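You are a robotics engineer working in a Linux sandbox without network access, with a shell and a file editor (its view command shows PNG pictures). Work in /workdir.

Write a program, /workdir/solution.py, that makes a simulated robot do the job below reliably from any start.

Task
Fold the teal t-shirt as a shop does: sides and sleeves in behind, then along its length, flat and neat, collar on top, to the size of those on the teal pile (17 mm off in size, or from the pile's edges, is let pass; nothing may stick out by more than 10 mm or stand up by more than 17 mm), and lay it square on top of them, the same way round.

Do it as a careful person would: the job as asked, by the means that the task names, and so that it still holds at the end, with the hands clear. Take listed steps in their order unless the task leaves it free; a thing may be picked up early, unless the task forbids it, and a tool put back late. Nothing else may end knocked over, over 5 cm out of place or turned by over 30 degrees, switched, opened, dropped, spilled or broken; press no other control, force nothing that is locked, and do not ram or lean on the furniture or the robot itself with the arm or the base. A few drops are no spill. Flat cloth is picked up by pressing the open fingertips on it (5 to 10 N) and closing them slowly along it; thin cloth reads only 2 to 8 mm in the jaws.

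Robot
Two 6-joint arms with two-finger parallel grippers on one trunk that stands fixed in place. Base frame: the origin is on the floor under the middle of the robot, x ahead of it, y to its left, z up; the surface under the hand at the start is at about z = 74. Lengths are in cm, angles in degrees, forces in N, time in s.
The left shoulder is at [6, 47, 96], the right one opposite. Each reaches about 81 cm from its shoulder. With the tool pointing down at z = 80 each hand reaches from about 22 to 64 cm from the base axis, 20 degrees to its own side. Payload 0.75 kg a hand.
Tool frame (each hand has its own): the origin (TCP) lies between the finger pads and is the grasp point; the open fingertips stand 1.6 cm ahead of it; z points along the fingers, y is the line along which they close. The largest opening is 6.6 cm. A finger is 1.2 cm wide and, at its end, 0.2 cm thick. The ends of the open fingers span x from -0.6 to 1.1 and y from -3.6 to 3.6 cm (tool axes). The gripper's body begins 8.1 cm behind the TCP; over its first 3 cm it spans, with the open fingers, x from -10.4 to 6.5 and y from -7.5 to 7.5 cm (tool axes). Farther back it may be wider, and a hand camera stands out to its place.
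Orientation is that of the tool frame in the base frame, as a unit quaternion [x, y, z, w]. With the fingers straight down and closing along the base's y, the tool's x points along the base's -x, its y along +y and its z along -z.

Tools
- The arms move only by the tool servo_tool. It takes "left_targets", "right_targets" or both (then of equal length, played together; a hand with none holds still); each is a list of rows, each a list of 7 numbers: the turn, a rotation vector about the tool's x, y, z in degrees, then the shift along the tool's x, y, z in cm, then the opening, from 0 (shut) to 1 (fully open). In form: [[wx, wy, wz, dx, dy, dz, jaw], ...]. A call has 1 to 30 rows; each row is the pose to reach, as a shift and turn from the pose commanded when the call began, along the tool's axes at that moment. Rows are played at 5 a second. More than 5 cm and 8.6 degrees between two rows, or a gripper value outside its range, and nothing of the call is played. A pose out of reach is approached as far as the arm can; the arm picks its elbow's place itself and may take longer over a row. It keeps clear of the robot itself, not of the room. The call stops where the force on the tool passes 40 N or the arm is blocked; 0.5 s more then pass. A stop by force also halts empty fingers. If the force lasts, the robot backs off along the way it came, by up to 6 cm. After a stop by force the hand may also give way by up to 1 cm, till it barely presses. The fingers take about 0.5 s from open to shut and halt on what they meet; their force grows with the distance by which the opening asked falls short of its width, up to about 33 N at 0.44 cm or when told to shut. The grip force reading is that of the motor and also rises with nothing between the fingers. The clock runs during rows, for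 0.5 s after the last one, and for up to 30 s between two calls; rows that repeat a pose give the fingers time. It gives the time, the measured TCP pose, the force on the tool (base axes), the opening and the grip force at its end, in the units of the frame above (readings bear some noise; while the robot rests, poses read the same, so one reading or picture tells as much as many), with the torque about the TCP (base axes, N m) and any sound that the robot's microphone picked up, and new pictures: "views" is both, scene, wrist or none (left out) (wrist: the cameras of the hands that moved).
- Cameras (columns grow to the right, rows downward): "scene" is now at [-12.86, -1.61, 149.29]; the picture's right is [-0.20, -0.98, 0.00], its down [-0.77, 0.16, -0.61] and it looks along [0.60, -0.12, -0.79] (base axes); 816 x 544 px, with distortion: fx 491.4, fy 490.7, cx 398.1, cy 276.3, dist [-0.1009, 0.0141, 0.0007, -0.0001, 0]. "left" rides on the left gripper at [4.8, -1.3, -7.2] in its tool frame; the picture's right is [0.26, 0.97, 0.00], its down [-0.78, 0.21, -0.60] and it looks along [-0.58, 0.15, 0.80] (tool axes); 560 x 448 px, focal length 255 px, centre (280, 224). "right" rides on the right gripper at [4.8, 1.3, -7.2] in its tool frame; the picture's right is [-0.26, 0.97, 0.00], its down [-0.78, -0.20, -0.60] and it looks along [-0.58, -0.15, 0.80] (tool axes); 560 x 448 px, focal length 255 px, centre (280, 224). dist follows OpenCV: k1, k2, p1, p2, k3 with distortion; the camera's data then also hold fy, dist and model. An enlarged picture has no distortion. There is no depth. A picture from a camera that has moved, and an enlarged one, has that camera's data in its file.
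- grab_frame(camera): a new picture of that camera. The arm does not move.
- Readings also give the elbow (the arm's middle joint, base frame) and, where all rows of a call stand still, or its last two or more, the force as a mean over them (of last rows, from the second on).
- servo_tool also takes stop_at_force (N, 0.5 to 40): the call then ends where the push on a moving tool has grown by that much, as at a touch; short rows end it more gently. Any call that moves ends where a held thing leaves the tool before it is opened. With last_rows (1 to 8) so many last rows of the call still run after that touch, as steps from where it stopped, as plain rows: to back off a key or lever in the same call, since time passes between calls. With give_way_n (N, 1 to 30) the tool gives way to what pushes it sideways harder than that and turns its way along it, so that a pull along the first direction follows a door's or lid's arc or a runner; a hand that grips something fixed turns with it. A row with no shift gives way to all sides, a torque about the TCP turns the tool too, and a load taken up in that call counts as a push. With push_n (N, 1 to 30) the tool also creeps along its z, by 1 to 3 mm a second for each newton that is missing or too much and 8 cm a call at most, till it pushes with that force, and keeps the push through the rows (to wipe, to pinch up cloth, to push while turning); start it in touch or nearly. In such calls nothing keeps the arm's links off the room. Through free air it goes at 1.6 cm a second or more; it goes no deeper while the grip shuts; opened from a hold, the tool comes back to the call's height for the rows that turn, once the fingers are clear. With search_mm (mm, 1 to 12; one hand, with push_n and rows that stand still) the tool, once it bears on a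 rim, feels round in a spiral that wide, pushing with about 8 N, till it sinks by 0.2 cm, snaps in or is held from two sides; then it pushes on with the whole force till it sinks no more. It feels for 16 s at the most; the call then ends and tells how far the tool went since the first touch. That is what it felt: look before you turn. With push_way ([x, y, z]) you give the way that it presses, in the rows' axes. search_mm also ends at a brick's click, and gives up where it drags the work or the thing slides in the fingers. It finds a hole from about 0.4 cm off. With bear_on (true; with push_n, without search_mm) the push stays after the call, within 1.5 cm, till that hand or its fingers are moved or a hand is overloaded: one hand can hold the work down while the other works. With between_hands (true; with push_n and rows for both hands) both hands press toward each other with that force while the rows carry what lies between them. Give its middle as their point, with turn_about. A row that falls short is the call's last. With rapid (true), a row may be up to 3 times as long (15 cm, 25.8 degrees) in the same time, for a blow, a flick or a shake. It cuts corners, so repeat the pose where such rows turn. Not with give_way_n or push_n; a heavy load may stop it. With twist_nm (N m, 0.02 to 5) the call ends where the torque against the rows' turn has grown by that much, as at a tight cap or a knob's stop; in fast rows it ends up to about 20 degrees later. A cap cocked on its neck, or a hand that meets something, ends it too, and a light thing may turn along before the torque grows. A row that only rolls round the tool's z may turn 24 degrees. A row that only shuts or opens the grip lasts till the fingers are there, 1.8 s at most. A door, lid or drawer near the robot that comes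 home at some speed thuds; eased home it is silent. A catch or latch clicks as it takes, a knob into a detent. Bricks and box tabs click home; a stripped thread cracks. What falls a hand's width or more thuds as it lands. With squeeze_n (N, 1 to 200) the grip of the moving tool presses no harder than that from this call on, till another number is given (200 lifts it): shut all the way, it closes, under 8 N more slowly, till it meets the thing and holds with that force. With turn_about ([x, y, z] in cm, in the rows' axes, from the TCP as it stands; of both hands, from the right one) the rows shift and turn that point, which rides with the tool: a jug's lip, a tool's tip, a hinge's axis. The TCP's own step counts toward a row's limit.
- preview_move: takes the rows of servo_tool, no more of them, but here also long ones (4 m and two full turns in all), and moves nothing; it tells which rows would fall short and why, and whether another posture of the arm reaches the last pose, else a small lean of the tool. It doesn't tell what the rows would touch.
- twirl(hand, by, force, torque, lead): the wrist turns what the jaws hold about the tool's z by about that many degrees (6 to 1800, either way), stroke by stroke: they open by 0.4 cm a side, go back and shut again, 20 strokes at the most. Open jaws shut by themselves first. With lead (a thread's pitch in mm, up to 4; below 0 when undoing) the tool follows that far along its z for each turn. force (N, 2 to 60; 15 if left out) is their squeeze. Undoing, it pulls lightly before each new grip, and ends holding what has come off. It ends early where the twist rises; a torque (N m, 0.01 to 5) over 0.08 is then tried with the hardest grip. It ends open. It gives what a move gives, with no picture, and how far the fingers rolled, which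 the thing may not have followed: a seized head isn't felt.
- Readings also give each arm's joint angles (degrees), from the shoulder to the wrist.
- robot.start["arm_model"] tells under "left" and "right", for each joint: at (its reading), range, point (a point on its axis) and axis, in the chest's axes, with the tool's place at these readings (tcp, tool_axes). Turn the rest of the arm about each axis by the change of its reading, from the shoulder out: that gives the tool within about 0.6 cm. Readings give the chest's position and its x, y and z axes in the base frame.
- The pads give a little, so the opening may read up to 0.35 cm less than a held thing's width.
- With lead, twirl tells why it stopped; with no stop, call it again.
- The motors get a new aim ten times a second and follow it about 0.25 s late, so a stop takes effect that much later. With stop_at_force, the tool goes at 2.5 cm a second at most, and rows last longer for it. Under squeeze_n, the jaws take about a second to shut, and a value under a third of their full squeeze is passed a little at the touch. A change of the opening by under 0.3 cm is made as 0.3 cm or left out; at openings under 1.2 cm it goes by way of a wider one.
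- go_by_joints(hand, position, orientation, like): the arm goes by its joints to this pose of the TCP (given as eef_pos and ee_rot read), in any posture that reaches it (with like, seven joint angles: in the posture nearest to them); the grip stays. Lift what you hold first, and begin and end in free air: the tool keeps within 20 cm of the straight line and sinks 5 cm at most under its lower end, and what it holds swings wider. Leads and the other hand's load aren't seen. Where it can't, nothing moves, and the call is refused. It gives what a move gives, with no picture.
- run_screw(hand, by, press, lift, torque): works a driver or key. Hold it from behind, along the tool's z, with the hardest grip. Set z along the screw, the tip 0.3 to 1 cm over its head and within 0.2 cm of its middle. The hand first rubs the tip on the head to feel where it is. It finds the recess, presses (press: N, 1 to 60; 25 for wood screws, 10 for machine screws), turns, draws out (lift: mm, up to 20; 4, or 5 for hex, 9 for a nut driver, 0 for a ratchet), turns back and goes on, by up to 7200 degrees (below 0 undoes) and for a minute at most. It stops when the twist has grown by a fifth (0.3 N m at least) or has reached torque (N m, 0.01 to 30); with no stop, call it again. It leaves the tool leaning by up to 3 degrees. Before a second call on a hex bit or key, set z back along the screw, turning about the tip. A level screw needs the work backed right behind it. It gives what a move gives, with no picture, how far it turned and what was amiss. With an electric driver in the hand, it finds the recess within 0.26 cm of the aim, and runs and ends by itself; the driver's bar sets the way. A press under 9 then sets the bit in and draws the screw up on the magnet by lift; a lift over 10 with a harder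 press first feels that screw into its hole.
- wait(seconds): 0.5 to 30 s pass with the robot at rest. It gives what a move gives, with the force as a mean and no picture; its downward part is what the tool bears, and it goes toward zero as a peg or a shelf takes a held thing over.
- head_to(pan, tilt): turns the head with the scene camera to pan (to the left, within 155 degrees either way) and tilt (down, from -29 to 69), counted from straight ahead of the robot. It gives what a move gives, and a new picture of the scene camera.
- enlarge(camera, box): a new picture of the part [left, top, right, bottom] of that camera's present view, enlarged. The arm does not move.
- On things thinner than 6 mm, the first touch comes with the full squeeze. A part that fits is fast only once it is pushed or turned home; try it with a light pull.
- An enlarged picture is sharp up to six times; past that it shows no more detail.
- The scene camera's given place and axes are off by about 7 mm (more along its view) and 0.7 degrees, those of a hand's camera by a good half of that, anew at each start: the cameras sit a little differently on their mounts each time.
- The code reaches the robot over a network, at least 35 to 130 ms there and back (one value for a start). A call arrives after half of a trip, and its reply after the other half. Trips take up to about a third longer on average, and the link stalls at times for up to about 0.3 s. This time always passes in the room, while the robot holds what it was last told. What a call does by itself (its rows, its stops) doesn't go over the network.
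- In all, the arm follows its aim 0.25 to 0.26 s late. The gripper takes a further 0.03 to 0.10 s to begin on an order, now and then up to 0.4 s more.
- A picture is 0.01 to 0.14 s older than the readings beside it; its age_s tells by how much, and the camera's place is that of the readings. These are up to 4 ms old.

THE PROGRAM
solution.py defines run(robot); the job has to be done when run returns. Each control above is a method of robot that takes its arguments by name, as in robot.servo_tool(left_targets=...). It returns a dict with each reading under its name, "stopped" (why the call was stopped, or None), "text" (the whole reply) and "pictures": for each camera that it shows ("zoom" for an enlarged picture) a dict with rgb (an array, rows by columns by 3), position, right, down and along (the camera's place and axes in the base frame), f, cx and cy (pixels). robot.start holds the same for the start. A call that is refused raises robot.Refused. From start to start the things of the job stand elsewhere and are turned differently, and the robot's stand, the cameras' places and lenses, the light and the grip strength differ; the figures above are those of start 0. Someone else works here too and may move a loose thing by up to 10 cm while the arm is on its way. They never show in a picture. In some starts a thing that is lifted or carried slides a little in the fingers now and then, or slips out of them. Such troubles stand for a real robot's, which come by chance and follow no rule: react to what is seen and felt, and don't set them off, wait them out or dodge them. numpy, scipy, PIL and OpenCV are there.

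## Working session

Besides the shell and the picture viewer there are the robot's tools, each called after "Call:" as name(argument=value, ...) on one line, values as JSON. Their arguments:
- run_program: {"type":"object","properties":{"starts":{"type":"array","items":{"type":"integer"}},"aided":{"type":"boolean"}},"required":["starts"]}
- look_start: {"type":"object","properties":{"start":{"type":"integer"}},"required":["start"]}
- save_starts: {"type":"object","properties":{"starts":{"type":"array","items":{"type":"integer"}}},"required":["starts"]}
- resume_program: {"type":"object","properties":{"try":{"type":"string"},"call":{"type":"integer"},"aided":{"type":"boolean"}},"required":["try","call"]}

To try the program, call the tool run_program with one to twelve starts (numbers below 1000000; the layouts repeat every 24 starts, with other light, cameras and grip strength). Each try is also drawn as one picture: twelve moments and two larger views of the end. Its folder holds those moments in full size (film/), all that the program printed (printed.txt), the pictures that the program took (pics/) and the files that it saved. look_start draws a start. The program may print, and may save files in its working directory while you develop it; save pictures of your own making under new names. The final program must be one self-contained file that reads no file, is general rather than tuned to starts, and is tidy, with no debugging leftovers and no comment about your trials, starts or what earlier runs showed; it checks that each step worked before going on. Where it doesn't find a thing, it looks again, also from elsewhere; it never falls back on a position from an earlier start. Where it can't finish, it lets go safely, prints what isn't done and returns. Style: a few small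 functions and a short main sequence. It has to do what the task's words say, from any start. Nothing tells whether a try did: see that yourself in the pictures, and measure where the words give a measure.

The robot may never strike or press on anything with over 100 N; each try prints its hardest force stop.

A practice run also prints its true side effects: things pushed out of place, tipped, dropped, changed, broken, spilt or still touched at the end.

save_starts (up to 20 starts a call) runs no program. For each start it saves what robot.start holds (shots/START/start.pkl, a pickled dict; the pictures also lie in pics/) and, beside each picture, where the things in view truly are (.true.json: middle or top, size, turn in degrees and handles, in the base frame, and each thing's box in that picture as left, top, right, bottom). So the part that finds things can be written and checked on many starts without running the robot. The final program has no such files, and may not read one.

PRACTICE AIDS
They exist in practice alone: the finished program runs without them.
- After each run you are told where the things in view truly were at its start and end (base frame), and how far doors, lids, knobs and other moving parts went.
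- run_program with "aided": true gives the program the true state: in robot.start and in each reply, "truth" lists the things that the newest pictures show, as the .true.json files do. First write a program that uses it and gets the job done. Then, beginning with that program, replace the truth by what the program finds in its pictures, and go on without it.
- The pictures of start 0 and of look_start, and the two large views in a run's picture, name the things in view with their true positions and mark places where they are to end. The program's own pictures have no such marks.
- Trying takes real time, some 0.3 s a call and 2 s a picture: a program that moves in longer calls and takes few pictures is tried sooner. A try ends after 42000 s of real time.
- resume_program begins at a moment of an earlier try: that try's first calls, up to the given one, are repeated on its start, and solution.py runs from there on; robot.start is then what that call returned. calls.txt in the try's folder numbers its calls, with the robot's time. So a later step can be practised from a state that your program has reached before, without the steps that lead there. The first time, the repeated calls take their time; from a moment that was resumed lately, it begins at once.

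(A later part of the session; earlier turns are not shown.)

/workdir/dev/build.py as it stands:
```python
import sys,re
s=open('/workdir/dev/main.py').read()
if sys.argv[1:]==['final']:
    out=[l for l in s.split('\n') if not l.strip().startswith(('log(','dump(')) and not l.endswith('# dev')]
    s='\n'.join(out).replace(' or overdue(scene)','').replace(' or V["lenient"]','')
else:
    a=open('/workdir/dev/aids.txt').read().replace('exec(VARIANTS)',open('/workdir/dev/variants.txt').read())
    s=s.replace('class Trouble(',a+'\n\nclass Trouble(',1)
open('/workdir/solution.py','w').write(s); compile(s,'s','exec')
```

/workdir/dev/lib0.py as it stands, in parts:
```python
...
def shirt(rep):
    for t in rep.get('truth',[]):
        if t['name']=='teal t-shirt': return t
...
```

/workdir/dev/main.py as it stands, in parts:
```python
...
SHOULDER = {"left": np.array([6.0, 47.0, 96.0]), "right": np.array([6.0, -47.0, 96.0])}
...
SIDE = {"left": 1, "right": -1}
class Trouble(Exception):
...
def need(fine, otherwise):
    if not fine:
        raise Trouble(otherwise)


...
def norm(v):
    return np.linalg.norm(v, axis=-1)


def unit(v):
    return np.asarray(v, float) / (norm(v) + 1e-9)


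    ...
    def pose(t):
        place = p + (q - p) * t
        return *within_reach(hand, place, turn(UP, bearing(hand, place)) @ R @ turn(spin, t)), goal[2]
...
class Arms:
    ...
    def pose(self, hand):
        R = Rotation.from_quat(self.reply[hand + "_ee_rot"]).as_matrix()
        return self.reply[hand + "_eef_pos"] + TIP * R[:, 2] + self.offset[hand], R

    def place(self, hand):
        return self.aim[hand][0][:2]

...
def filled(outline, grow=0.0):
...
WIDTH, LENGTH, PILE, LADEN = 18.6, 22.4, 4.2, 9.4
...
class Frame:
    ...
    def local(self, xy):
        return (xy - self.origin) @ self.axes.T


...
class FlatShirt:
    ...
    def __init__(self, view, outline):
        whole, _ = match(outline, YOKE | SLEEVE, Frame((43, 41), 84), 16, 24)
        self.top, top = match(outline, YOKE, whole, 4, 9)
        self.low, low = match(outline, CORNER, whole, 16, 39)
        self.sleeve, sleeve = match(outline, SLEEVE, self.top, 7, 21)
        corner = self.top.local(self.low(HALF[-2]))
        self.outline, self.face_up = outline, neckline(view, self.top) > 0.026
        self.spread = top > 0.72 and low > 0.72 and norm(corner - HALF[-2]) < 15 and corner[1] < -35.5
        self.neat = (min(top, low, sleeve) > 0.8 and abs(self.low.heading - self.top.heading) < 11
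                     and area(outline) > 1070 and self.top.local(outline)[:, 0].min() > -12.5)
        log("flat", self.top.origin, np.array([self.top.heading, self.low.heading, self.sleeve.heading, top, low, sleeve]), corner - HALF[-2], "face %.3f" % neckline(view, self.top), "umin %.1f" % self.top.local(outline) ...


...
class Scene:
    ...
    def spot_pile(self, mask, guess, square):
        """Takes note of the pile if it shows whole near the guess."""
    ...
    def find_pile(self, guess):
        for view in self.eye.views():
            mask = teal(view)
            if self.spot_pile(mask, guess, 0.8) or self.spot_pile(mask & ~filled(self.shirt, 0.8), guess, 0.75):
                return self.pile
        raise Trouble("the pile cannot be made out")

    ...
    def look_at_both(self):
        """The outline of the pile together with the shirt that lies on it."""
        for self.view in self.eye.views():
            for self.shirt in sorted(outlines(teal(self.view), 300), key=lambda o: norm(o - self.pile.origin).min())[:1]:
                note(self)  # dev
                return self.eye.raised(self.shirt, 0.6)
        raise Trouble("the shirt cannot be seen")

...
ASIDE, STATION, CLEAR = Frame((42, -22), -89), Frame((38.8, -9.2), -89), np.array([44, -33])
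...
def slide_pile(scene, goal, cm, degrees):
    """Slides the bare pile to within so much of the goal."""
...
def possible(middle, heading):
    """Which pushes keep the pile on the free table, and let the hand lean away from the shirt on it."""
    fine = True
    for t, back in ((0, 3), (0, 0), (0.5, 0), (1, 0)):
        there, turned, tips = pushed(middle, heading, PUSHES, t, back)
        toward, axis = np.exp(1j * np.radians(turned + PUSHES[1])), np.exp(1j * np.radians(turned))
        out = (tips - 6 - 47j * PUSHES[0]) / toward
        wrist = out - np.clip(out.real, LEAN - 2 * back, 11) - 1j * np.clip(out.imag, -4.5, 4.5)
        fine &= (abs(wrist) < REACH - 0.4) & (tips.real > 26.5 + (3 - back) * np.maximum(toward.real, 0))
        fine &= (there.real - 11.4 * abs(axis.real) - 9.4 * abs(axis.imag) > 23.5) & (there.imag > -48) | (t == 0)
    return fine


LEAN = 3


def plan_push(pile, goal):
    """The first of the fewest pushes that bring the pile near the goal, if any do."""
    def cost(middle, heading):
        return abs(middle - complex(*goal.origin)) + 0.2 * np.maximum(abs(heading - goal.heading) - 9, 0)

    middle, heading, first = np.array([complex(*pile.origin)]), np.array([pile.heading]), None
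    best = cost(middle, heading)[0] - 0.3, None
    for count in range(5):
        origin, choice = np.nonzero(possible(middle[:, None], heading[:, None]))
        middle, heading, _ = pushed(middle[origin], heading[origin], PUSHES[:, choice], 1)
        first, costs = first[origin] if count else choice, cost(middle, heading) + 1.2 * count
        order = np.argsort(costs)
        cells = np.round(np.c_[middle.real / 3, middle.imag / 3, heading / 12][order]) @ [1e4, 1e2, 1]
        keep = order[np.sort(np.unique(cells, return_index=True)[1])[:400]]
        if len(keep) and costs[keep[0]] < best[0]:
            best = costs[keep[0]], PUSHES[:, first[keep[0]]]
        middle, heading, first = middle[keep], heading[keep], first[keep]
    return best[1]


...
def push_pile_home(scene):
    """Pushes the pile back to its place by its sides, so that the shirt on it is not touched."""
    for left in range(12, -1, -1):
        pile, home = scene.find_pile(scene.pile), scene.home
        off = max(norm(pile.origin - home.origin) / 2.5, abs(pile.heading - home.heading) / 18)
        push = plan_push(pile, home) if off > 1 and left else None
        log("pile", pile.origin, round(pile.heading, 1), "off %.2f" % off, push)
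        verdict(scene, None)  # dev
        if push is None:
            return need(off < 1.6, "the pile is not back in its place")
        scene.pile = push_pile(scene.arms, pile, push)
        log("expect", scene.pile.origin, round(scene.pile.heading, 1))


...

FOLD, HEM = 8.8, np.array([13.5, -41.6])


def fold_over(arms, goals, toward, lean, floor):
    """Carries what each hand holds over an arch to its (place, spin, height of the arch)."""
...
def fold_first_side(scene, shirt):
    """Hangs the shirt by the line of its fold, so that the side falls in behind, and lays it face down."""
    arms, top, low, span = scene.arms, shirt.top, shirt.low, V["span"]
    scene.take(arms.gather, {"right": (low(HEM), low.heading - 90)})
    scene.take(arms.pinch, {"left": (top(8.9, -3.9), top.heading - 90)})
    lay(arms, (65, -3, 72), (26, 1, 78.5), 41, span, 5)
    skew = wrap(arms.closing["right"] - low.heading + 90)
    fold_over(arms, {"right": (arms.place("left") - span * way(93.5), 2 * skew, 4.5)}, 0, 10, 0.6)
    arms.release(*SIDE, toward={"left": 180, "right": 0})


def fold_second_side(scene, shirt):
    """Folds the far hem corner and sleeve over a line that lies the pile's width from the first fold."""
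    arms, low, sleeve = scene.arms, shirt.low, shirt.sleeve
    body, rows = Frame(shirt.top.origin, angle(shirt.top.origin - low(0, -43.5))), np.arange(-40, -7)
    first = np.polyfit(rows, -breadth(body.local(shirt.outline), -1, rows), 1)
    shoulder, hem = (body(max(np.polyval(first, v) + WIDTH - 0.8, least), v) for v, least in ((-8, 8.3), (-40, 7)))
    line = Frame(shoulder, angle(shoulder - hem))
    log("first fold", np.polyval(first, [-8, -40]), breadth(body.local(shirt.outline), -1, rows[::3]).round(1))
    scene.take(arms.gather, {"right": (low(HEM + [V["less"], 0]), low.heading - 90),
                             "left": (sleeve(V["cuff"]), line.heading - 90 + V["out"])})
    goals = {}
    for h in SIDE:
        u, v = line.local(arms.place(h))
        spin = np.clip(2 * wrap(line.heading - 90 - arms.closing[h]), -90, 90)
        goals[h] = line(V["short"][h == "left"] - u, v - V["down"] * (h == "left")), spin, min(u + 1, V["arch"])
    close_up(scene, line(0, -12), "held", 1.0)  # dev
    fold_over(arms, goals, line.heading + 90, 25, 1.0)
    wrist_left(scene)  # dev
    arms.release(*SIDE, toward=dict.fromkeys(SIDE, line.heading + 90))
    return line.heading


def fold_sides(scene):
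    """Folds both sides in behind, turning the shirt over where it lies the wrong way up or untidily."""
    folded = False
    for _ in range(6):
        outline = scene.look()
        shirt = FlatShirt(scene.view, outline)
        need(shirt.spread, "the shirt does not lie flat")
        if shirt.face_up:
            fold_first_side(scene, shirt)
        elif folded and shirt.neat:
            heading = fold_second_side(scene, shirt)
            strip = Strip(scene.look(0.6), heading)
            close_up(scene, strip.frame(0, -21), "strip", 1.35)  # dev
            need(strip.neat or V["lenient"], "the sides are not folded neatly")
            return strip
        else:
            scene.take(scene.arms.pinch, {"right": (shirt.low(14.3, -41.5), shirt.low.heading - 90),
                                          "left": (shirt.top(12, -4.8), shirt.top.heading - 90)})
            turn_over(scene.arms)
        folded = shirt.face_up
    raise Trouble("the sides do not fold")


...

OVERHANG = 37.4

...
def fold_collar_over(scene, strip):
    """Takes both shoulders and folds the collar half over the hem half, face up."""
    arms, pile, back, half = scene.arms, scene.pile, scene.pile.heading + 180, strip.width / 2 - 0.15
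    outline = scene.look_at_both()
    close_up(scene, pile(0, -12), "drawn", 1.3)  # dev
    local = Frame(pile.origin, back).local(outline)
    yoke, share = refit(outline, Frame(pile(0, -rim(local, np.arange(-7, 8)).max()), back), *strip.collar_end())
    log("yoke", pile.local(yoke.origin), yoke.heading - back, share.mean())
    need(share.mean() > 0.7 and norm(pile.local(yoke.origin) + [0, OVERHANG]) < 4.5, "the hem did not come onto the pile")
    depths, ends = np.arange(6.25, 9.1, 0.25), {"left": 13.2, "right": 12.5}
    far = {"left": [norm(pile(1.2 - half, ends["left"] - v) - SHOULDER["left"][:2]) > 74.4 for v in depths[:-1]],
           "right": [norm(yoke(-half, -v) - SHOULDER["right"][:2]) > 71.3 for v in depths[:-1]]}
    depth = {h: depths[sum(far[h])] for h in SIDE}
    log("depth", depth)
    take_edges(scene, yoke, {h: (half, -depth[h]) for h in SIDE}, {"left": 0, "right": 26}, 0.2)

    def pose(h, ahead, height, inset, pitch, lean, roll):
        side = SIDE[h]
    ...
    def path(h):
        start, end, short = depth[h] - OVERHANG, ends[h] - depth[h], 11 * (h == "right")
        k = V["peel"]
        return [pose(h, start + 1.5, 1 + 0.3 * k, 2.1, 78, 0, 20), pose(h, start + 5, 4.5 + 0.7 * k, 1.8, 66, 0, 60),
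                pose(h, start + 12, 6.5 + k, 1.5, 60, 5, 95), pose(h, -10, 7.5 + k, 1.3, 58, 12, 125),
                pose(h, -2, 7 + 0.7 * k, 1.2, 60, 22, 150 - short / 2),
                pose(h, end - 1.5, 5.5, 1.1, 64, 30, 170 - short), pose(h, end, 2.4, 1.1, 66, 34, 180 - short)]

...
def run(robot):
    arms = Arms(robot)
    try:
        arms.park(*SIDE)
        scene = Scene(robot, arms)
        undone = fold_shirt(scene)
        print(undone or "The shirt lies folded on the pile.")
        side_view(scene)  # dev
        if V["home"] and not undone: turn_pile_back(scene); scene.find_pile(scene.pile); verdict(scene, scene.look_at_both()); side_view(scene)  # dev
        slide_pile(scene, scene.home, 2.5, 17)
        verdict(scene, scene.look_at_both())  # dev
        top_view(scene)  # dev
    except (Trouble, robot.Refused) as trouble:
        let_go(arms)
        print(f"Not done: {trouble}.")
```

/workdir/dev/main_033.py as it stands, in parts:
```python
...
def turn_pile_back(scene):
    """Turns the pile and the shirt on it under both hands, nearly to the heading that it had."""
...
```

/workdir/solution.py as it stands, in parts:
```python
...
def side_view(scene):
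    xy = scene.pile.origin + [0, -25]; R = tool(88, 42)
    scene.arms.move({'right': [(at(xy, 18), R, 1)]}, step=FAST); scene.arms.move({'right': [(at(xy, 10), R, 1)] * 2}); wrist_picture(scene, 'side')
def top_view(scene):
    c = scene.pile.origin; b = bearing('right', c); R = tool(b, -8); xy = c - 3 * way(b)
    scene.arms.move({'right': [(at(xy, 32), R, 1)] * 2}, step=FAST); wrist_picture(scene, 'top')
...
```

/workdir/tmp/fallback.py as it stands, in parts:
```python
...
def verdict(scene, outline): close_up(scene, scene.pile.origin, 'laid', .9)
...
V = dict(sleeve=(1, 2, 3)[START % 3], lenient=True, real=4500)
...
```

```bash
cd /workdir; python3 - <<'EOF'
s=open('dev/main.py').read()
s=s.replace('''    def cost(middle, heading):
        return abs(middle - complex(*goal.origin)) + 0.2 * np.maximum(abs(heading - goal.heading) - 9, 0)
''','''    inside = SHOULDER["right"][:2] - goal.origin
    aim = complex(*goal.origin + np.interp(norm(inside), (46, 56), (0, 2)) * unit(inside))

    def cost(middle, heading):
        return abs(middle - aim) + 0.2 * np.maximum(abs(heading - goal.heading) - 9, 0)
''').replace('''    """The first of the fewest pushes that bring the pile near the goal, if any do."""
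''','''    """The first of the fewest pushes that bring the pile near the goal, if any do.

    A far goal is aimed at a little short, since no push brings the pile back from there."""
''').replace("/ 2.5, abs(pile.heading - home.heading) / 18)","/ 2.8, abs(pile.heading - home.heading) / 18)").replace("need(off < 1.6,","need(off < 1.5,")
open('dev/main.py','w').write(s)
EOF
python3 dev/build.py; (for L in 3 5; do for r in 1 2 3; do echo L $L; python3 dev/pushsim.py $r $L; done > tmp/ps$L.txt & done; wait); cat tmp/ps3.txt tmp/ps5.txt
```

```text
L 3
11 (39.5, -34.3, 26) R180/22/0.0>(40,12,-94) L270/4/2.7>(36,12,-79) L0/18/2.2>(43,-3,-49) R90/4/2.7>(46,0,-38) L270/15/1.1>(37,-13,-20) R270/22/2.2>(40,-31,30) R180/2/0.0>(38,-32,30) off 2.5 4
mean 3.4166666666666665 max 7 bad 0 s/plan 0.5866428206606609
L 3
3 (48.8, -43, -21) R0/18/1.1>(43,-28,-65) R270/6/0.0>(36,-30,-63) R0/4/0.0>(37,-33,-60) R0/12/0.0>(43,-43,-54) R90/15/1.1>(54,-33,-40) R270/4/2.7>(53,-36,-30) R270/8/0.0>(49,-43,-32) off 0.4 -11
5 (41.8, -29.6, -23) R0/18/2.2>(44,-26,-53) R90/2/2.7>(46,-24,-48) R0/12/1.1>(56,-32,-35) R180/4/-2.2>(52,-30,-43) R180/10/2.2>(43,-25,-24) R270/4/1.1>(42,-30,-20) off 0.3 3
9 (43, -29.7, 31) R0/18/2.2>(43,-26,-52) R0/10/2.2>(51,-32,-28) R270/12/2.7>(49,-45,2) R90/22/2.2>(39,-29,53) R0/2/-1.1>(40,-27,53) R270/4/-2.7>(44,-30,39) off 0.5 8
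12 (49, -25.5, -12) R180/12/2.2>(39,1,-63) L0/12/2.2>(46,-8,-39) R90/12/0.0>(54,2,-44) L270/22/2.7>(45,-20,22) R270/12/-1.1>(49,-31,8) R90/6/-2.2>(49,-25,-4) off 0.3 8
mean 4.291666666666667 max 7 bad 0 s/plan 0.606556133159156
L 3
mean 3.375 max 5 bad 0 s/plan 0.5696924969002053
L 5
mean 4.041666666666667 max 5 bad 0 s/plan 0.5906287124476481
L 5
7 (37, -35.1, 3) R180/12/1.1>(36,2,-78) L0/15/2.2>(43,-13,-46) R90/2/2.7>(44,-11,-38) L270/8/2.2>(43,-18,-21) R180/2/1.1>(41,-17,-16) R270/12/0.0>(37,-29,-22) R90/4/0.0>(39,-25,-24) R270/10/2.7>(39,-34,3) off 2.3 0
9 (43, -29.7, 31) L0/6/2.2>(40,-14,-75) R0/18/2.2>(51,-30,-39) R0/2/2.2>(53,-32,-33) R270/15/2.2>(47,-45,-3) R90/15/2.2>(46,-31,34) R90/2/2.2>(43,-29,38) off 0.8 7
11 (39.5, -34.3, 26) R180/18/0.0>(39,9,-91) L0/18/2.2>(45,-8,-55) R180/2/2.2>(44,-5,-54) R90/2/2.7>(46,-4,-44) L270/22/2.2>(40,-27,0) R270/15/1.1>(42,-42,22) R90/8/0.0>(40,-35,23) off 0.6 -3
mean 4.041666666666667 max 8 bad 0 s/plan 0.6059537572959035
L 5
5 (41.8, -29.6, -23) L0/15/2.2>(42,-22,-63) R0/22/0.0>(52,-42,-62) R180/15/2.2>(42,-33,-36) R270/12/2.2>(37,-43,-7) R90/10/-2.2>(41,-33,-28) R90/4/2.7>(42,-29,-19) off 0.4 4
mean 4.083333333333333 max 6 bad 0 s/plan 0.5985072194313517
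```

```bash
cd /workdir; python3 - <<'EOF'
s=open('dev/main.py').read()
s=s.replace("return abs(middle - aim) + 0.2 * np.maximum(abs(heading - goal.heading) - 9, 0)","return np.maximum(abs(middle - aim), 1) + 0.25 * np.maximum(abs(heading - goal.heading) - 11, 0)")
s=s.replace("cost(middle, heading) + 1.2 * count","cost(middle, heading) + 2.2 * count")
open('dev/main.py','w').write(s)
EOF
python3 dev/build.py; (for L in 3 4.5; do for r in 1 2 3 4; do echo L $L; python3 dev/pushsim.py $r $L; done > tmp/ps$L.txt & done; wait); cat tmp/ps3.txt tmp/ps4.5.txt
```

```text
L 3
mean 3.0 max 5 bad 0 s/plan 0.59179644452201
L 3
22 (52.6, -20.5, 31) L0/12/0.0>(38,-22,-90) R0/22/2.2>(49,-41,-43) R270/2/2.7>(48,-43,-33) R90/22/2.7>(50,-24,30) R0/2/2.2>(53,-24,34) R90/2/0.0>(51,-23,32) off 2.5 1
mean 3.125 max 6 bad 0 s/plan 0.6015037123362224
L 3
11 (39.5, -34.3, 26) R180/8/2.2>(37,-1,-76) L0/22/1.1>(48,-20,-51) R180/12/2.2>(39,-12,-25) L270/15/2.2>(35,-28,9) R270/22/2.2>(45,-47,53) R90/15/-2.7>(37,-33,11) R270/2/2.2>(37,-35,18) off 2.5 -8
mean 3.2083333333333335 max 7 bad 0 s/plan 0.6699969304072393
L 3
16 (40.8, -31.3, 6) R0/18/2.2>(45,-27,-53) R270/15/2.7>(36,-38,-7) R90/22/-1.1>(44,-17,-35) R180/2/2.2>(42,-15,-33) L270/4/2.7>(41,-20,-23) R270/12/2.7>(40,-34,4) off 2.6 -2
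mean 2.9583333333333335 max 6 bad 0 s/plan 0.693211814047585
L 4.5
20 (41, -39.8, 1) L0/2/2.2>(41,-12,-89) R0/18/2.2>(48,-28,-51) R180/4/2.2>(45,-24,-44) R180/2/2.2>(44,-23,-40) R270/18/2.7>(37,-40,5) FAIL off 4.4 4
mean 3.625 max 5 bad 1 s/plan 0.6118198153616368
L 4.5
mean 3.8333333333333335 max 5 bad 0 s/plan 0.6432010971981547
L 4.5
11 (39.5, -34.3, 26) R180/12/1.1>(36,2,-78) L0/15/2.2>(42,-10,-47) R90/6/0.0>(47,-6,-45) L270/22/2.2>(42,-30,7) R270/4/2.2>(42,-34,18) R180/2/2.2>(40,-34,24) off 1.1 -2
mean 3.6666666666666665 max 6 bad 0 s/plan 0.6738494038581848
L 4.5
mean 3.6666666666666665 max 5 bad 0 s/plan 0.629304826259613
```

```bash
cd /workdir; python3 - <<'EOF'
s=open('dev/main.py').read()
def rep(a,b):
    global s
    assert s.count(a)==1,(s.count(a),a)
    s=s.replace(a,b)
rep('''    A far goal is aimed at a little short, since no push brings the pile back from there."""
    inside = SHOULDER["right"][:2] - goal.origin
    aim = complex(*goal.origin + np.interp(norm(inside), (46, 56), (0, 2)) * unit(inside))
''','''    It aims a little toward the clear middle, where the pile can be pushed from every side."""
    aim = complex(*goal.origin + min(0.16 * norm(CLEAR - goal.origin), 1.8) * unit(CLEAR - goal.origin))
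''')
rep("LEAN - 2 * back, 11) - 1j * np.clip(out.imag, -4.5, 4.5)","4 - 2 * back, 11) - 1j * np.clip(out.imag, -4.2, 4.2)")
rep("LEAN = 3\n\n\n","")
rep('''shirt.top, shirt.low, V["span"]''','''shirt.top, shirt.low, 39.3''')
rep('''FOLD, HEM = 8.8, np.array([13.5, -41.6])


''','')
rep('''{"right": (low(HEM), low.heading - 90)}''','''{"right": (low(13.5, -41.6), low.heading - 90)}''')
rep('''{"right": (low(HEM + [V["less"], 0]), low.heading - 90),
                             "left": (sleeve(V["cuff"]), line.heading - 90 + V["out"])})''','''{"right": (low(14, -41.6), low.heading - 90),
                             "left": (sleeve(22.2, -11.5), line.heading - 90)})''')
rep('''    for h in SIDE:
        u, v = line.local(arms.place(h))''','''    for h, beyond in (("left", 0.7), ("right", -0.5)):
        u, v = line.local(arms.place(h))''')
rep('''line(V["short"][h == "left"] - u, v - V["down"] * (h == "left")), spin, min(u + 1, V["arch"])''','''line(-u - beyond, v), spin, min(u + 1, 7.5)''')
rep(''' or V["lenient"]''','')
rep("OVERHANG = 37.4","OVERHANG = 36.4")
rep('''{"left": 13.2, "right": 12.5}''','''{"left": 12.5, "right": 11.9}''')
rep('''        k = V["peel"]
        return [pose(h, start + 1.5, 1 + 0.3 * k, 2.1, 78, 0, 20), pose(h, start + 5, 4.5 + 0.7 * k, 1.8, 66, 0, 60),
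                pose(h, start + 12, 6.5 + k, 1.5, 60, 5, 95), pose(h, -10, 7.5 + k, 1.3, 58, 12, 125),
                pose(h, -2, 7 + 0.7 * k, 1.2, 60, 22, 150 - short / 2),
''','''        return [pose(h, start + 1.5, 2, 2.1, 78, 0, 20), pose(h, start + 5, 7, 1.8, 66, 0, 60),
                pose(h, start + 12, 10, 1.5, 60, 5, 95), pose(h, -10, 11, 1.3, 58, 12, 125),
                pose(h, -2, 9.5, 1.2, 60, 22, 150 - short / 2),
''')
rep('''            if self.spot_pile(mask, guess, 0.8) or self.spot_pile(mask & ~filled(self.shirt, 0.8), guess, 0.75):''',
'''            if (self.spot_pile(mask, guess, 0.8 if self.height == PILE else 0.68)
                    or self.spot_pile(mask & ~filled(self.shirt, 0.8), guess, 0.75)):''')
rep('''        side_view(scene)  # dev
        if V["home"] and not undone: turn_pile_back(scene); scene.find_pile(scene.pile); verdict(scene, scene.look_at_both()); side_view(scene)  # dev
        slide_pile(scene, scene.home, 2.5, 17)
        verdict(scene, scene.look_at_both())  # dev
''','''        top_view(scene)  # dev
        if scene.height > PILE:
            push_pile_home(scene)
        else:
            slide_pile(scene, scene.home, 2.5, 17)
''')
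rep('''abs(self.low.heading - self.top.heading) < 11''','''abs(self.low.heading - self.top.heading) < 11''')
open('dev/main.py','w').write(s)
EOF
grep -n 'V\[' dev/main.py; grep -h "^\[.*flat" runs/031_start*/log.txt | cut -c1-170; grep -H "TRUE\|strip" runs/031_start*/log.txt | grep -v "look" | cut -c10-260
```

```text
[3051|141] flat [43.65 40.72] [82.57 82.46 78.83  1.    0.97  0.97] [-1.85  0.43] face 0.045 umin -12.8 True False
[3982|174] flat [40.71 42.31] [88.86 88.23 86.57  1.    0.97  0.97] [-1.13 -0.1 ] face 0.005 umin -10.3 True True
[3237|136] flat [44.12 40.54] [85.82 68.47 83.19  0.98  1.    1.  ] [-8.13  0.76] face 0.052 umin -16.9 True False
[4406|173] flat [42.17 40.7 ] [89.41 88.27 87.15  1.    1.    0.97] [-0.6   0.22] face 0.007 umin -11.1 True True
[3506|151] flat [42.01 42.64] [88.84 69.87 83.26  0.98  1.    1.  ] [-8.57  0.33] face 0.036 umin -15.1 True False
[4600|188] flat [41.76 41.65] [85.01 86.02 81.94  1.    1.    0.93] [ 1.06 -0.37] face 0.013 umin -9.5 True True
[3587|161] flat [43.22 41.1 ] [85.64 90.57 79.62  0.98  0.6   1.  ] [-6.07 11.37] face 0.035 umin -13.5 False False
[3587|161] TROUBLE the shirt does not lie flat
[5966|227] flat [43.22 40.54] [84.36 61.48 80.    0.98  0.95  0.97] [-11.33   1.45] face 0.050 umin -13.6 True False
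[7207|264] flat [40.32 41.68] [87.5  94.37 83.73  0.83  0.97  1.  ] [2.6  2.02] face 0.016 umin -8.8 True True
[3176|142] flat [44.06 40.02] [82.14 69.47 78.61  0.98  1.    0.97] [-7.22  0.67] face 0.048 umin -13.6 True False
[4233|174] flat [42.33 41.39] [84.86 86.04 82.88  0.98  1.    1.  ] [1.25 0.1 ] face 0.008 umin -9.7 True True
[3528|145] flat [43.84 42.48] [86.41 86.41 77.97  0.98  1.    0.97] [-1.04  0.9 ] face 0.048 umin -15.7 True False
[4447|178] flat [42.43 41.39] [78.59 92.12 77.21  1.    1.    1.  ] [5.88 4.2 ] face 0.008 umin -9.6 True False
[5094|204] flat [45.9  38.74] [78.9  76.33 68.53  0.69  1.    0.88] [-0.8   3.81] face 0.032 umin -13.9 False False
[5094|204] TROUBLE the shirt does not lie flat
[3668|151] flat [43.98 41.11] [86.13 56.81 81.7   1.    1.    0.97] [-9.71  1.41] face 0.034 umin -15.9 True False
[4678|187] flat [41.11 41.04] [86.06 84.42 83.    0.98  0.88  1.  ] [-0.28 -0.24] face 0.007 umin -9.2 True True
[3359|149] flat [43.59 40.86] [81.59 80.11 78.19  1.    1.    1.  ] [-1.75 -0.47] face 0.041 umin -13.4 True False
[4453|186] flat [40.74 42.65] [89.21 87.82 86.65  0.98  0.97  1.  ] [ 0.11 -0.76] face 0.008 umin -10.3 True True
[5164|206] flat [44.73 39.62] [72.77 61.01 69.    1.    1.    1.  ] [-4.85 -0.32] face 0.009 umin -11.4 True False
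[5737|232] flat [43.92 43.09] [87.85 83.22 84.32  0.98  1.    1.  ] [-3.21 -0.61] face 0.039 umin -15.8 True False
[6846|264] flat [40.68 42.47] [86.46 95.65 86.68  0.98  1.    1.  ] [2.88 2.23] face 0.007 umin -8.4 True False
[7722|290] flat [45.45 40.14] [82.26 81.06 69.77  0.79  0.97  1.  ] [-3.68  2.04] face 0.017 umin -16.7 True False
[8222|312] flat [45.06 40.99] [ 81.54 112.79  72.44   0.93   0.95   1.  ] [4.18 6.74] face 0.012 umin -11.0 True False
[8677|335] flat [44.08 38.72] [77.83 93.95 63.43  0.76  1.    0.95] [3.87 8.34] face 0.041 umin -10.7 False False
[8677|335] TROUBLE the shirt does not lie flat
[3614|163] flat [44.34 41.18] [86.17 63.83 79.21  0.98  0.97  1.  ] [-11.66   1.58] face 0.051 umin -16.0 True False
[4659|198] flat [40.74 41.71] [89.01 87.   85.29  0.98  0.97  0.97] [-0.97 -0.75] face 0.006 umin -10.1 True True
[2778|143] flat [43.92 39.75] [84.4  67.16 81.22  1.    1.    1.  ] [-6.4   0.32] face 0.041 umin -13.7 True False
[3923|181] flat [41.23 41.81] [86.81 97.28 86.61  1.    0.8   1.  ] [1.86 2.55] face 0.009 umin -9.6 True False
[4695|207] flat [44.   39.79] [84.33 52.65 71.17  0.93  0.7   0.95] [-6.69  2.45] face 0.037 umin -14.1 False False
[4695|207] TROUBLE the shirt does not lie flat
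[2981|134] flat [34.11 40.86] [ 95.42 141.52  85.91   0.71   0.5    0.85] [-13.55  18.13] face 0.002 umin -11.6 False False
[2981|134] TROUBLE the shirt does not lie flat
start84/log.txt:[4475|194] strip [38.49 42.32] [91.01 43.29 18.64  0.69] True [7.7 8.5 8.8 9.1 9.2 9.6 9.7 9.8 9.7 9.7 9.4 9.2 8.9 8.4] [8.9 9.  9.1 9.2 9.1 9.3 9.3 9.4 9.5 9.5 9.6 9.5 9.3 9.9]
start84/log.txt:[4645|206] strip [37.9  50.87] [90.34 43.5  18.6   0.71] True [7.9 8.6 8.8 9.1 9.2 9.5 9.6 9.7 9.8 9.6 9.5 9.3 9.1 8.5] [8.7 8.9 9.1 9.1 9.1 9.3 9.2 9.4 9.5 9.6 9.6 9.5 9.3 9.9]
start84/log.txt:[4781|233] 13_z_station TRUE 78.1 [[3.5, -59.7], [7.6, -17.6], [-10.1, -15.9], [-9.5, -60.4]] [ -4.25 -59.57] [[-6.8, -17.3], [2.2, -18.8], [-8.5, -47.3], [-0.9, -48.0]]
start84/log.txt:[5230|253] 16_z_drawn TRUE 80.3 [[8.7, -34.7], [8.4, 5.9], [-9.4, 5.2], [-4.5, -37.4]] [  0.49 -35.97] [[-5.2, 5.1], [3.6, 4.3], [-4.9, -24.2], [2.6, -23.9]]
start84/log.txt:[5996|276] 18_z_laid TRUE 83.7 [[9.5, -11.4], [7.9, 8.6], [-7.9, 11.0], [-9.8, -11.1]] [-0.67 11.06] [[-5.1, 5.1], [4.0, 4.1], [-2.6, -0.7], [-4.2, -3.5]]
start84/log.txt:[6428|291] 20_z_laid TRUE 81.9 [[9.9, -11.9], [7.9, 8.7], [-7.9, 10.7], [-9.7, -11.3]] [-0.67 10.96] [[-5.1, 5.1], [4.0, 4.1], [-2.6, -0.8], [-4.1, -3.6]]
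start85/log.txt:[4878|193] strip [42.93 39.85] [82.02 42.69 19.76  1.89] False [ 9.1  9.5  9.7 10.1 10.2 10.2 10.2 10.2 10.3 10.1  9.6  9.5  9.2  8.5] [ 9.  10.6 11.6 10.5  8.7  9.3  9.3  9.2  9.5  9.8 10.1 10.3 10.5 10.4]
start85/log.txt:[5090|207] strip [37.93 50.66] [89.43 42.88 19.63  1.81] False [ 8.9  9.3  9.7 10.  10.  10.1 10.1 10.2 10.2 10.   9.7  9.4  9.2  8.7] [ 8.9 10.4 11.4 10.5  8.5  9.2  9.2  9.1  9.4  9.8 10.1 10.2 10.5 10.4]
start85/log.txt:[5161|220] 13_z_station TRUE 79.3 [[10.6, -58.6], [10.3, -17.4], [-8.7, -17.3], [-4.3, -60.4]] [  1.15 -60.07] [[-4.4, -17.4], [4.8, -19.0], [-2.7, -49.9], [-0.7, -51.0]]
start85/log.txt:[5654|240] 16_z_drawn TRUE 80.9 [[8.6, 5.5], [-9.5, 7.6], [-8.2, -34.8], [6.8, -33.6]] [ -2.73 -34.75] [[-6.1, 7.4], [3.6, 4.4], [-6.0, -24.2], [-4.0, -25.6]]
start85/log.txt:[6694|262] 18_z_laid TRUE 83.4 [[9.7, 10.6], [-4.6, 12.8], [-9.4, -9.4], [10.1, -10.9]] [ 0.01 11.42] [[-7.1, 7.6], [3.8, 4.6], [-1.2, 0.4], [-12.2, -1.5]]
start85/log.txt:[7196|278] 20_z_laid TRUE 83.0 [[10.9, -10.5], [9.5, 10.9], [-9.9, 8.4], [-9.0, -10.1]] [-0.3  11.61] [[-7.4, 7.5], [3.7, 4.9], [-1.1, 0.5], [-10.6, -4.6]]
start85/log.txt:[8601|308] 23_z_laid TRUE 82.7 [[11.2, -11.2], [9.1, 10.3], [-6.1, 11.2], [-13.1, -9.7]] [-0.65 10.49] [[-8.0, 5.8], [4.5, 3.1], [-0.8, -0.7], [-13.3, -8.4]]
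start86/log.txt:[5037|209] strip [40.16 41.61] [87.15 44.27 19.37  0.57] True [ 8.6  9.2  9.5  9.7 10.  10.2 10.2 10.2 10.   9.9  9.7  9.3  9.   8.9] [ 8.7 10.2 10.1  9.9  9.3  9.4  9.5  9.4  9.5  9.6  9.8  9.7  9.7  9.8]
start86/log.txt:[5185|222] strip [37.81 51.88] [89.79 44.51 19.48  0.55] True [ 8.6  9.3  9.4  9.7  9.9 10.1 10.3 10.2 10.1  9.9  9.8  9.5  9.3  9.2] [ 8.9 10.1 10.1  9.8  9.3  9.4  9.5  9.5  9.5  9.8  9.9  9.9  9.9  9.9]
start86/log.txt:[5262|236] 13_z_station TRUE 77.2 [[5.5, -59.9], [8.8, -18.1], [-9.6, -15.7], [-11.7, -57.4]] [ -3.1  -59.99] [[-5.7, -15.9], [2.0, -19.7], [-6.1, -48.1], [-0.4, -47.2]]
start86/log.txt:[5744|257] 16_z_drawn TRUE 80.1 [[7.7, -34.3], [8.3, 6.5], [-10.5, 7.3], [-9.5, -32.9]] [ -0.92 -34.96] [[-7.0, 8.0], [2.8, 4.6], [-4.6, -23.2], [1.2, -21.9]]
start86/log.txt:[6683|278] 18_z_laid TRUE 82.1 [[10.7, -10.7], [9.5, 9.3], [-10.1, 9.5], [-9.9, -10.7]] [-0.24 11.46] [[-7.6, 7.9], [3.0, 4.2], [2.9, -4.8], [-4.8, -3.2]]
start86/log.txt:[7129|294] 20_z_laid TRUE 82.0 [[11.1, -10.6], [9.0, 9.7], [-10.4, 8.9], [-9.5, -10.9]] [-0.74 11.38] [[-7.8, 7.8], [2.8, 4.4], [3.0, -4.6], [-4.7, -3.2]]
start87/log.txt:[7895|287] strip [41.69 41.39] [88.14 42.65 19.56  1.31] True [ 8.7  9.8 10.2 10.3 10.   9.9  9.8 10.  10.1 10.   9.5  9.   8.8  8.2] [ 8.2 10.1 10.5 11.1 10.3  8.6  9.1  9.4  9.5 10.   9.8  9.5  9.1  8.4]
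start87/log.txt:[8153|302] strip [38.38 50.32] [89.78 42.67 19.84  1.2 ] True [ 8.5  9.6 10.1 10.2 10.1 10.   9.9 10.1 10.2 10.3 10.1  9.6  9.2  9. ] [ 7.8  9.9 10.3 11.  10.4  8.7  9.2  9.6  9.7 10.4 10.3 10.   9.7  9.1]
start87/log.txt:[8221|314] 17_z_station TRUE 79.9 [[9.3, -58.4], [9.8, -17.2], [-7.5, -16.1], [-4.2, -59.6]] [  0.69 -59.09] [[-5.5, -17.0], [5.2, -18.1], [-4.2, -48.6], [-1.9, -46.7]]
start87/log.txt:[8679|335] 20_z_drawn TRUE 80.5 [[7.9, -35.2], [7.2, 5.6], [-9.4, 5.4], [-5.6, -36.2]] [ -0.61 -35.79] [[-8.2, 5.4], [3.0, 4.2], [-5.3, -25.2], [-3.1, -23.3]]
start87/log.txt:[9039|358] 22_z_laid TRUE 82.5 [[9.7, -11.6], [8.2, 6.6], [-8.6, 6.4], [-10.1, -12.2]] [3.09 5.81] [[-8.7, 5.5], [3.2, 4.2], [0.6, -6.7], [-8.1, -6.7]]
start87/log.txt:[9168|372] 24_z_laid TRUE 82.3 [[9.8, -11.8], [8.3, 6.5], [-9.3, 5.4], [-10.1, -12.4]] [2.89 5.81] [[-8.7, 5.5], [3.2, 4.3], [0.7, -6.7], [-8.1, -6.9]]
start88/log.txt:[4671|192] strip [40.7  41.21] [86.63 43.27 18.89  0.61] True [ 7.8  8.5  9.   9.4  9.7  9.9 10.1 10.   9.9  9.8  9.6  9.1  8.8  8.1] [9.4 9.3 9.2 9.3 9.3 9.4 9.5 9.6 9.7 9.6 9.5 9.4 9.5 9.4]
start88/log.txt:[4865|205] strip [37.81 50.91] [90.06 43.53 18.81  0.49] True [7.9 8.5 9.  9.3 9.6 9.8 9.9 9.9 9.7 9.8 9.6 9.2 9.  8.5] [9.3 9.2 9.1 9.2 9.1 9.3 9.4 9.5 9.6 9.6 9.5 9.5 9.6 9.6]
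start88/log.txt:[4928|217] 13_z_station TRUE 78.1 [[7.5, -59.0], [8.8, -17.1], [-9.0, -15.9], [-6.6, -60.5]] [ -1.37 -59.56] [[-4.4, -16.3], [2.3, -18.3], [-4.9, -47.2], [0.6, -45.5]]
start88/log.txt:[5345|236] 16_z_drawn TRUE 80.2 [[7.2, -35.0], [8.4, 5.4], [-9.3, 6.7], [-6.9, -36.8]] [ -1.61 -35.66] [[-4.8, 6.2], [2.4, 4.8], [-5.6, -23.3], [0.1, -21.4]]
start88/log.txt:[6081|258] 18_z_laid TRUE 81.8 [[10.5, 5.3], [-6.8, 12.4], [-10.6, -9.5], [9.9, -11.6]] [ 0.52 11.42] [[-5.0, 6.3], [2.6, 4.7], [1.1, -3.9], [-3.8, -3.6]]
start88/log.txt:[6555|274] 20_z_laid TRUE 82.0 [[10.2, -11.5], [7.3, 8.8], [-7.1, 12.1], [-10.2, -9.9]] [ 0.12 11.43] [[-5.1, 6.2], [2.5, 4.9], [1.2, -3.8], [-3.7, -3.7]]
start88/log.txt:[8206|302] 23_z_laid TRUE 81.8 [[10.6, -10.0], [7.2, 9.0], [-8.5, 9.8], [-8.1, -11.3]] [-1.53 11.37] [[-5.5, 6.5], [3.1, 4.0], [1.5, -3.2], [-3.2, -3.1]]
start88/log.txt:[8691|324] 26_z_laid TRUE 81.8 [[-8.8, -11.5], [10.1, -9.9], [6.5, 9.2], [-9.7, 8.4]] [-2.56 11.38] [[-6.3, 6.3], [2.6, 4.2], [1.3, -3.1], [-3.4, -3.3]]
start89/log.txt:[5259|232] 13_z_laid TRUE 77.1 [[-20.4, -28.7], [-23.6, -0.7], [-54.1, 2.3], [-59.8, -25.4]] [-61.95 -15.77] [[-20.8, -23.1], [-28.0, -8.1], [-52.4, 3.8], [-54.2, -16.0]]
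start90/log.txt:[5300|212] strip [38.74 41.36] [91.66 43.59 19.09  0.55] True [ 8.1  8.9  9.3  9.6  9.7  9.7  9.9 10.  10.   9.8  9.5  9.6  9.1  8.6] [ 9.8  9.7  9.5  9.3  9.2  9.2  9.2  9.6  9.9  9.9 10.1  9.8  9.1  8.4]
start90/log.txt:[5454|225] strip [37.49 51.08] [89.9  43.72 19.08  0.59] True [ 8.1  8.9  9.1  9.4  9.6  9.8 10.  10.  10.   9.7  9.5  9.5  9.3  8.5] [ 9.8  9.4  9.3  9.2  9.2  9.2  9.3  9.7 10.  10.  10.1  9.9  9.2  8.4]
start90/log.txt:[5518|237] 13_z_station TRUE 78.0 [[8.8, -58.6], [9.5, -17.1], [-7.7, -15.9], [-5.0, -60.1]] [  0.25 -60.19] [[-3.7, -17.8], [3.0, -18.9], [-3.6, -47.7], [4.3, -46.9]]
start90/log.txt:[6149|258] 16_z_drawn TRUE 81.1 [[7.9, -34.8], [7.8, 5.6], [-7.8, 6.8], [-5.9, -36.2]] [ -0.65 -36.29] [[-5.0, 5.1], [1.7, 3.4], [-4.4, -23.8], [3.4, -23.0]]
start90/log.txt:[7576|288] 18_z_laid TRUE 82.4 [[8.5, 9.6], [-6.8, 11.8], [-11.3, -8.9], [8.5, -12.1]] [ 0.35 12.51] [[-5.2, 5.8], [2.5, 2.9], [-0.7, -4.0], [-5.9, -4.4]]
start90/log.txt:[7963|304] 20_z_laid TRUE 81.8 [[8.7, 10.0], [-7.5, 11.1], [-11.1, -8.8], [9.1, -12.3]] [ 0.45 12.51] [[-4.9, 6.0], [2.8, 3.3], [-0.3, -3.7], [-5.6, -4.1]]
start90/log.txt:[9142|352] 23_z_laid TRUE 81.7 [[10.8, -9.4], [5.1, 12.4], [-10.2, 8.9], [-9.6, -10.2]] [-2.88 13.08] [[-6.0, 6.4], [1.9, 4.7], [0.2, -2.7], [-5.3, -4.0]]
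start91/log.txt:[4892|206] strip [40.79 41.79] [86.01 43.13 18.15  1.03] True [7.7 8.4 8.7 9.  9.3 9.5 9.5 9.5 9.5 9.4 9.1 8.7 8.5 8.3] [ 9.3 10.4  9.6  8.2  8.2  8.4  8.5  8.9  9.2  9.2  9.   9.4  9.8 10. ]
start91/log.txt:[5074|221] strip [37.71 50.86] [90.9  43.2  18.25  1.17] True [7.5 8.3 8.6 9.  9.3 9.6 9.6 9.5 9.5 9.5 9.3 8.9 8.6 8.4] [ 9.4 10.3  9.4  8.2  8.1  8.4  8.5  9.   9.2  9.3  9.1  9.5 10.  10.2]
start91/log.txt:[5142|234] 13_z_station TRUE 79.6 [[7.8, -58.3], [8.6, -17.0], [-9.6, -16.9], [-6.5, -59.4]] [ -0.78 -59.06] [[-4.4, -17.2], [2.0, -18.2], [-4.7, -47.0], [2.1, -48.5]]
start91/log.txt:[5626|255] 16_z_drawn TRUE 81.0 [[6.9, -34.6], [7.0, 5.5], [-10.4, 5.4], [-7.4, -36.2]] [ -1.68 -35.76] [[-5.5, 5.4], [1.0, 4.2], [-6.0, -23.7], [1.2, -24.5]]
start91/log.txt:[6725|278] 18_z_laid TRUE 82.7 [[9.4, -11.5], [6.2, 10.2], [-9.6, 10.3], [-10.1, -11.1]] [-2.68 11.44] [[-6.7, 6.0], [0.6, 4.1], [2.8, -5.3], [-6.1, -1.5]]
start91/log.txt:[7209|296] 20_z_laid TRUE 82.0 [[9.7, -11.0], [5.8, 10.5], [-10.0, 9.9], [-9.6, -11.6]] [-3.18 11.34] [[-7.0, 6.1], [0.5, 4.4], [2.9, -5.0], [-6.1, -1.5]]
start91/log.txt:[8672|328] 23_z_laid TRUE 81.5 [[9.7, -10.7], [4.2, 10.7], [-10.8, 8.5], [-8.5, -11.7]] [-4.64 10.9 ] [[-6.2, 6.3], [0.8, 3.5], [2.8, -4.7], [-5.7, -1.2]]
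start91/log.txt:[8951|350] 26_z_laid TRUE 81.4 [[10.1, -11.2], [5.1, 10.6], [-10.1, 8.5], [-8.3, -11.9]] [-3.8  10.83] [[-5.6, 6.0], [1.8, 3.6], [3.4, -4.9], [-5.3, -1.6]]
start92/log.txt:[8814|366] 19_z_laid TRUE 78.0 [[-38.8, -22.8], [-43.5, 7.1], [-68.4, 8.2], [-76.7, -22.0]] [-78.75 -11.86] [[-38.2, -13.8], [-41.8, -3.2], [-65.6, 10.4], [-72.5, -11.0]]
start93/log.txt:[5141|218] strip [41.23 41.26] [86.65 43.32 18.66  1.32] True [ 8.2  8.8  9.3  9.4  9.7  9.8 10.   9.7  9.6  9.6  9.4  8.8  8.4  7.8] [ 9.1 11.3  9.9  8.5  8.3  8.5  8.9  9.2  9.3  9.5  9.7  9.7  9.3  9.1]
start93/log.txt:[5333|233] strip [37.5  51.14] [91.74 43.31 18.91  1.16] True [ 8.2  8.8  9.1  9.3  9.6  9.8 10.   9.9  9.7  9.8  9.7  9.3  8.9  8.4] [ 8.8 11.1  9.9  8.5  8.3  8.6  9.   9.3  9.5  9.7 10.  10.   9.7  9.6]
start93/log.txt:[5395|246] 13_z_station TRUE 78.0 [[9.4, -58.6], [8.4, -17.8], [-9.2, -16.9], [-4.7, -60.3]] [  0.83 -59.66] [[-5.8, -17.2], [2.1, -20.5], [-4.8, -49.0], [3.9, -49.6]]
start93/log.txt:[6062|266] 16_z_drawn TRUE 80.7 [[5.8, -34.5], [8.3, 5.1], [-10.1, 6.6], [-8.5, -35.0]] [ -2.87 -34.86] [[-7.4, 7.3], [2.4, 3.3], [-7.4, -23.6], [1.2, -25.1]]
start93/log.txt:[7200|289] 18_z_laid TRUE 82.6 [[10.0, -10.3], [8.1, 8.3], [-10.0, 7.9], [-9.7, -10.0]] [1.83 9.64] [[-7.8, 8.3], [2.5, 4.1], [-2.8, -0.2], [-6.9, -4.1]]
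start93/log.txt:[7885|309] 20_z_laid TRUE 82.4 [[10.9, -8.7], [8.3, 9.1], [-10.3, 7.7], [-8.8, -9.9]] [ 1.63 10.14] [[-8.2, 8.2], [2.3, 4.6], [-2.6, 0.1], [-6.6, -4.3]]
start93/log.txt:[8977|350] 23_z_laid TRUE 82.4 [[11.0, -9.5], [7.6, 10.4], [-9.3, 8.7], [-9.0, -9.5]] [ 0.81 10.87] [[-8.6, 7.7], [2.1, 4.8], [-2.4, 0.8], [-6.7, -4.7]]
start94/log.txt:[4895|241] 13_z_laid TRUE 77.9 [[-29.4, -19.3], [-19.2, 1.7], [-39.9, 25.1], [-63.0, -1.6]] [-59.87   8.93] [[-29.0, -17.9], [-22.1, 0.0], [-40.0, 24.8], [-52.2, 4.6]]
start95/log.txt:[4758|202] 14_z_laid TRUE 77.5 [[-15.2, -25.1], [-15.0, -19.0], [-60.4, -34.4], [-56.4, -42.6]] [-55.74 -35.85] [[-14.3, -19.9], [-33.2, -13.5], [-60.3, -35.5], [-44.4, -13.2]]
```

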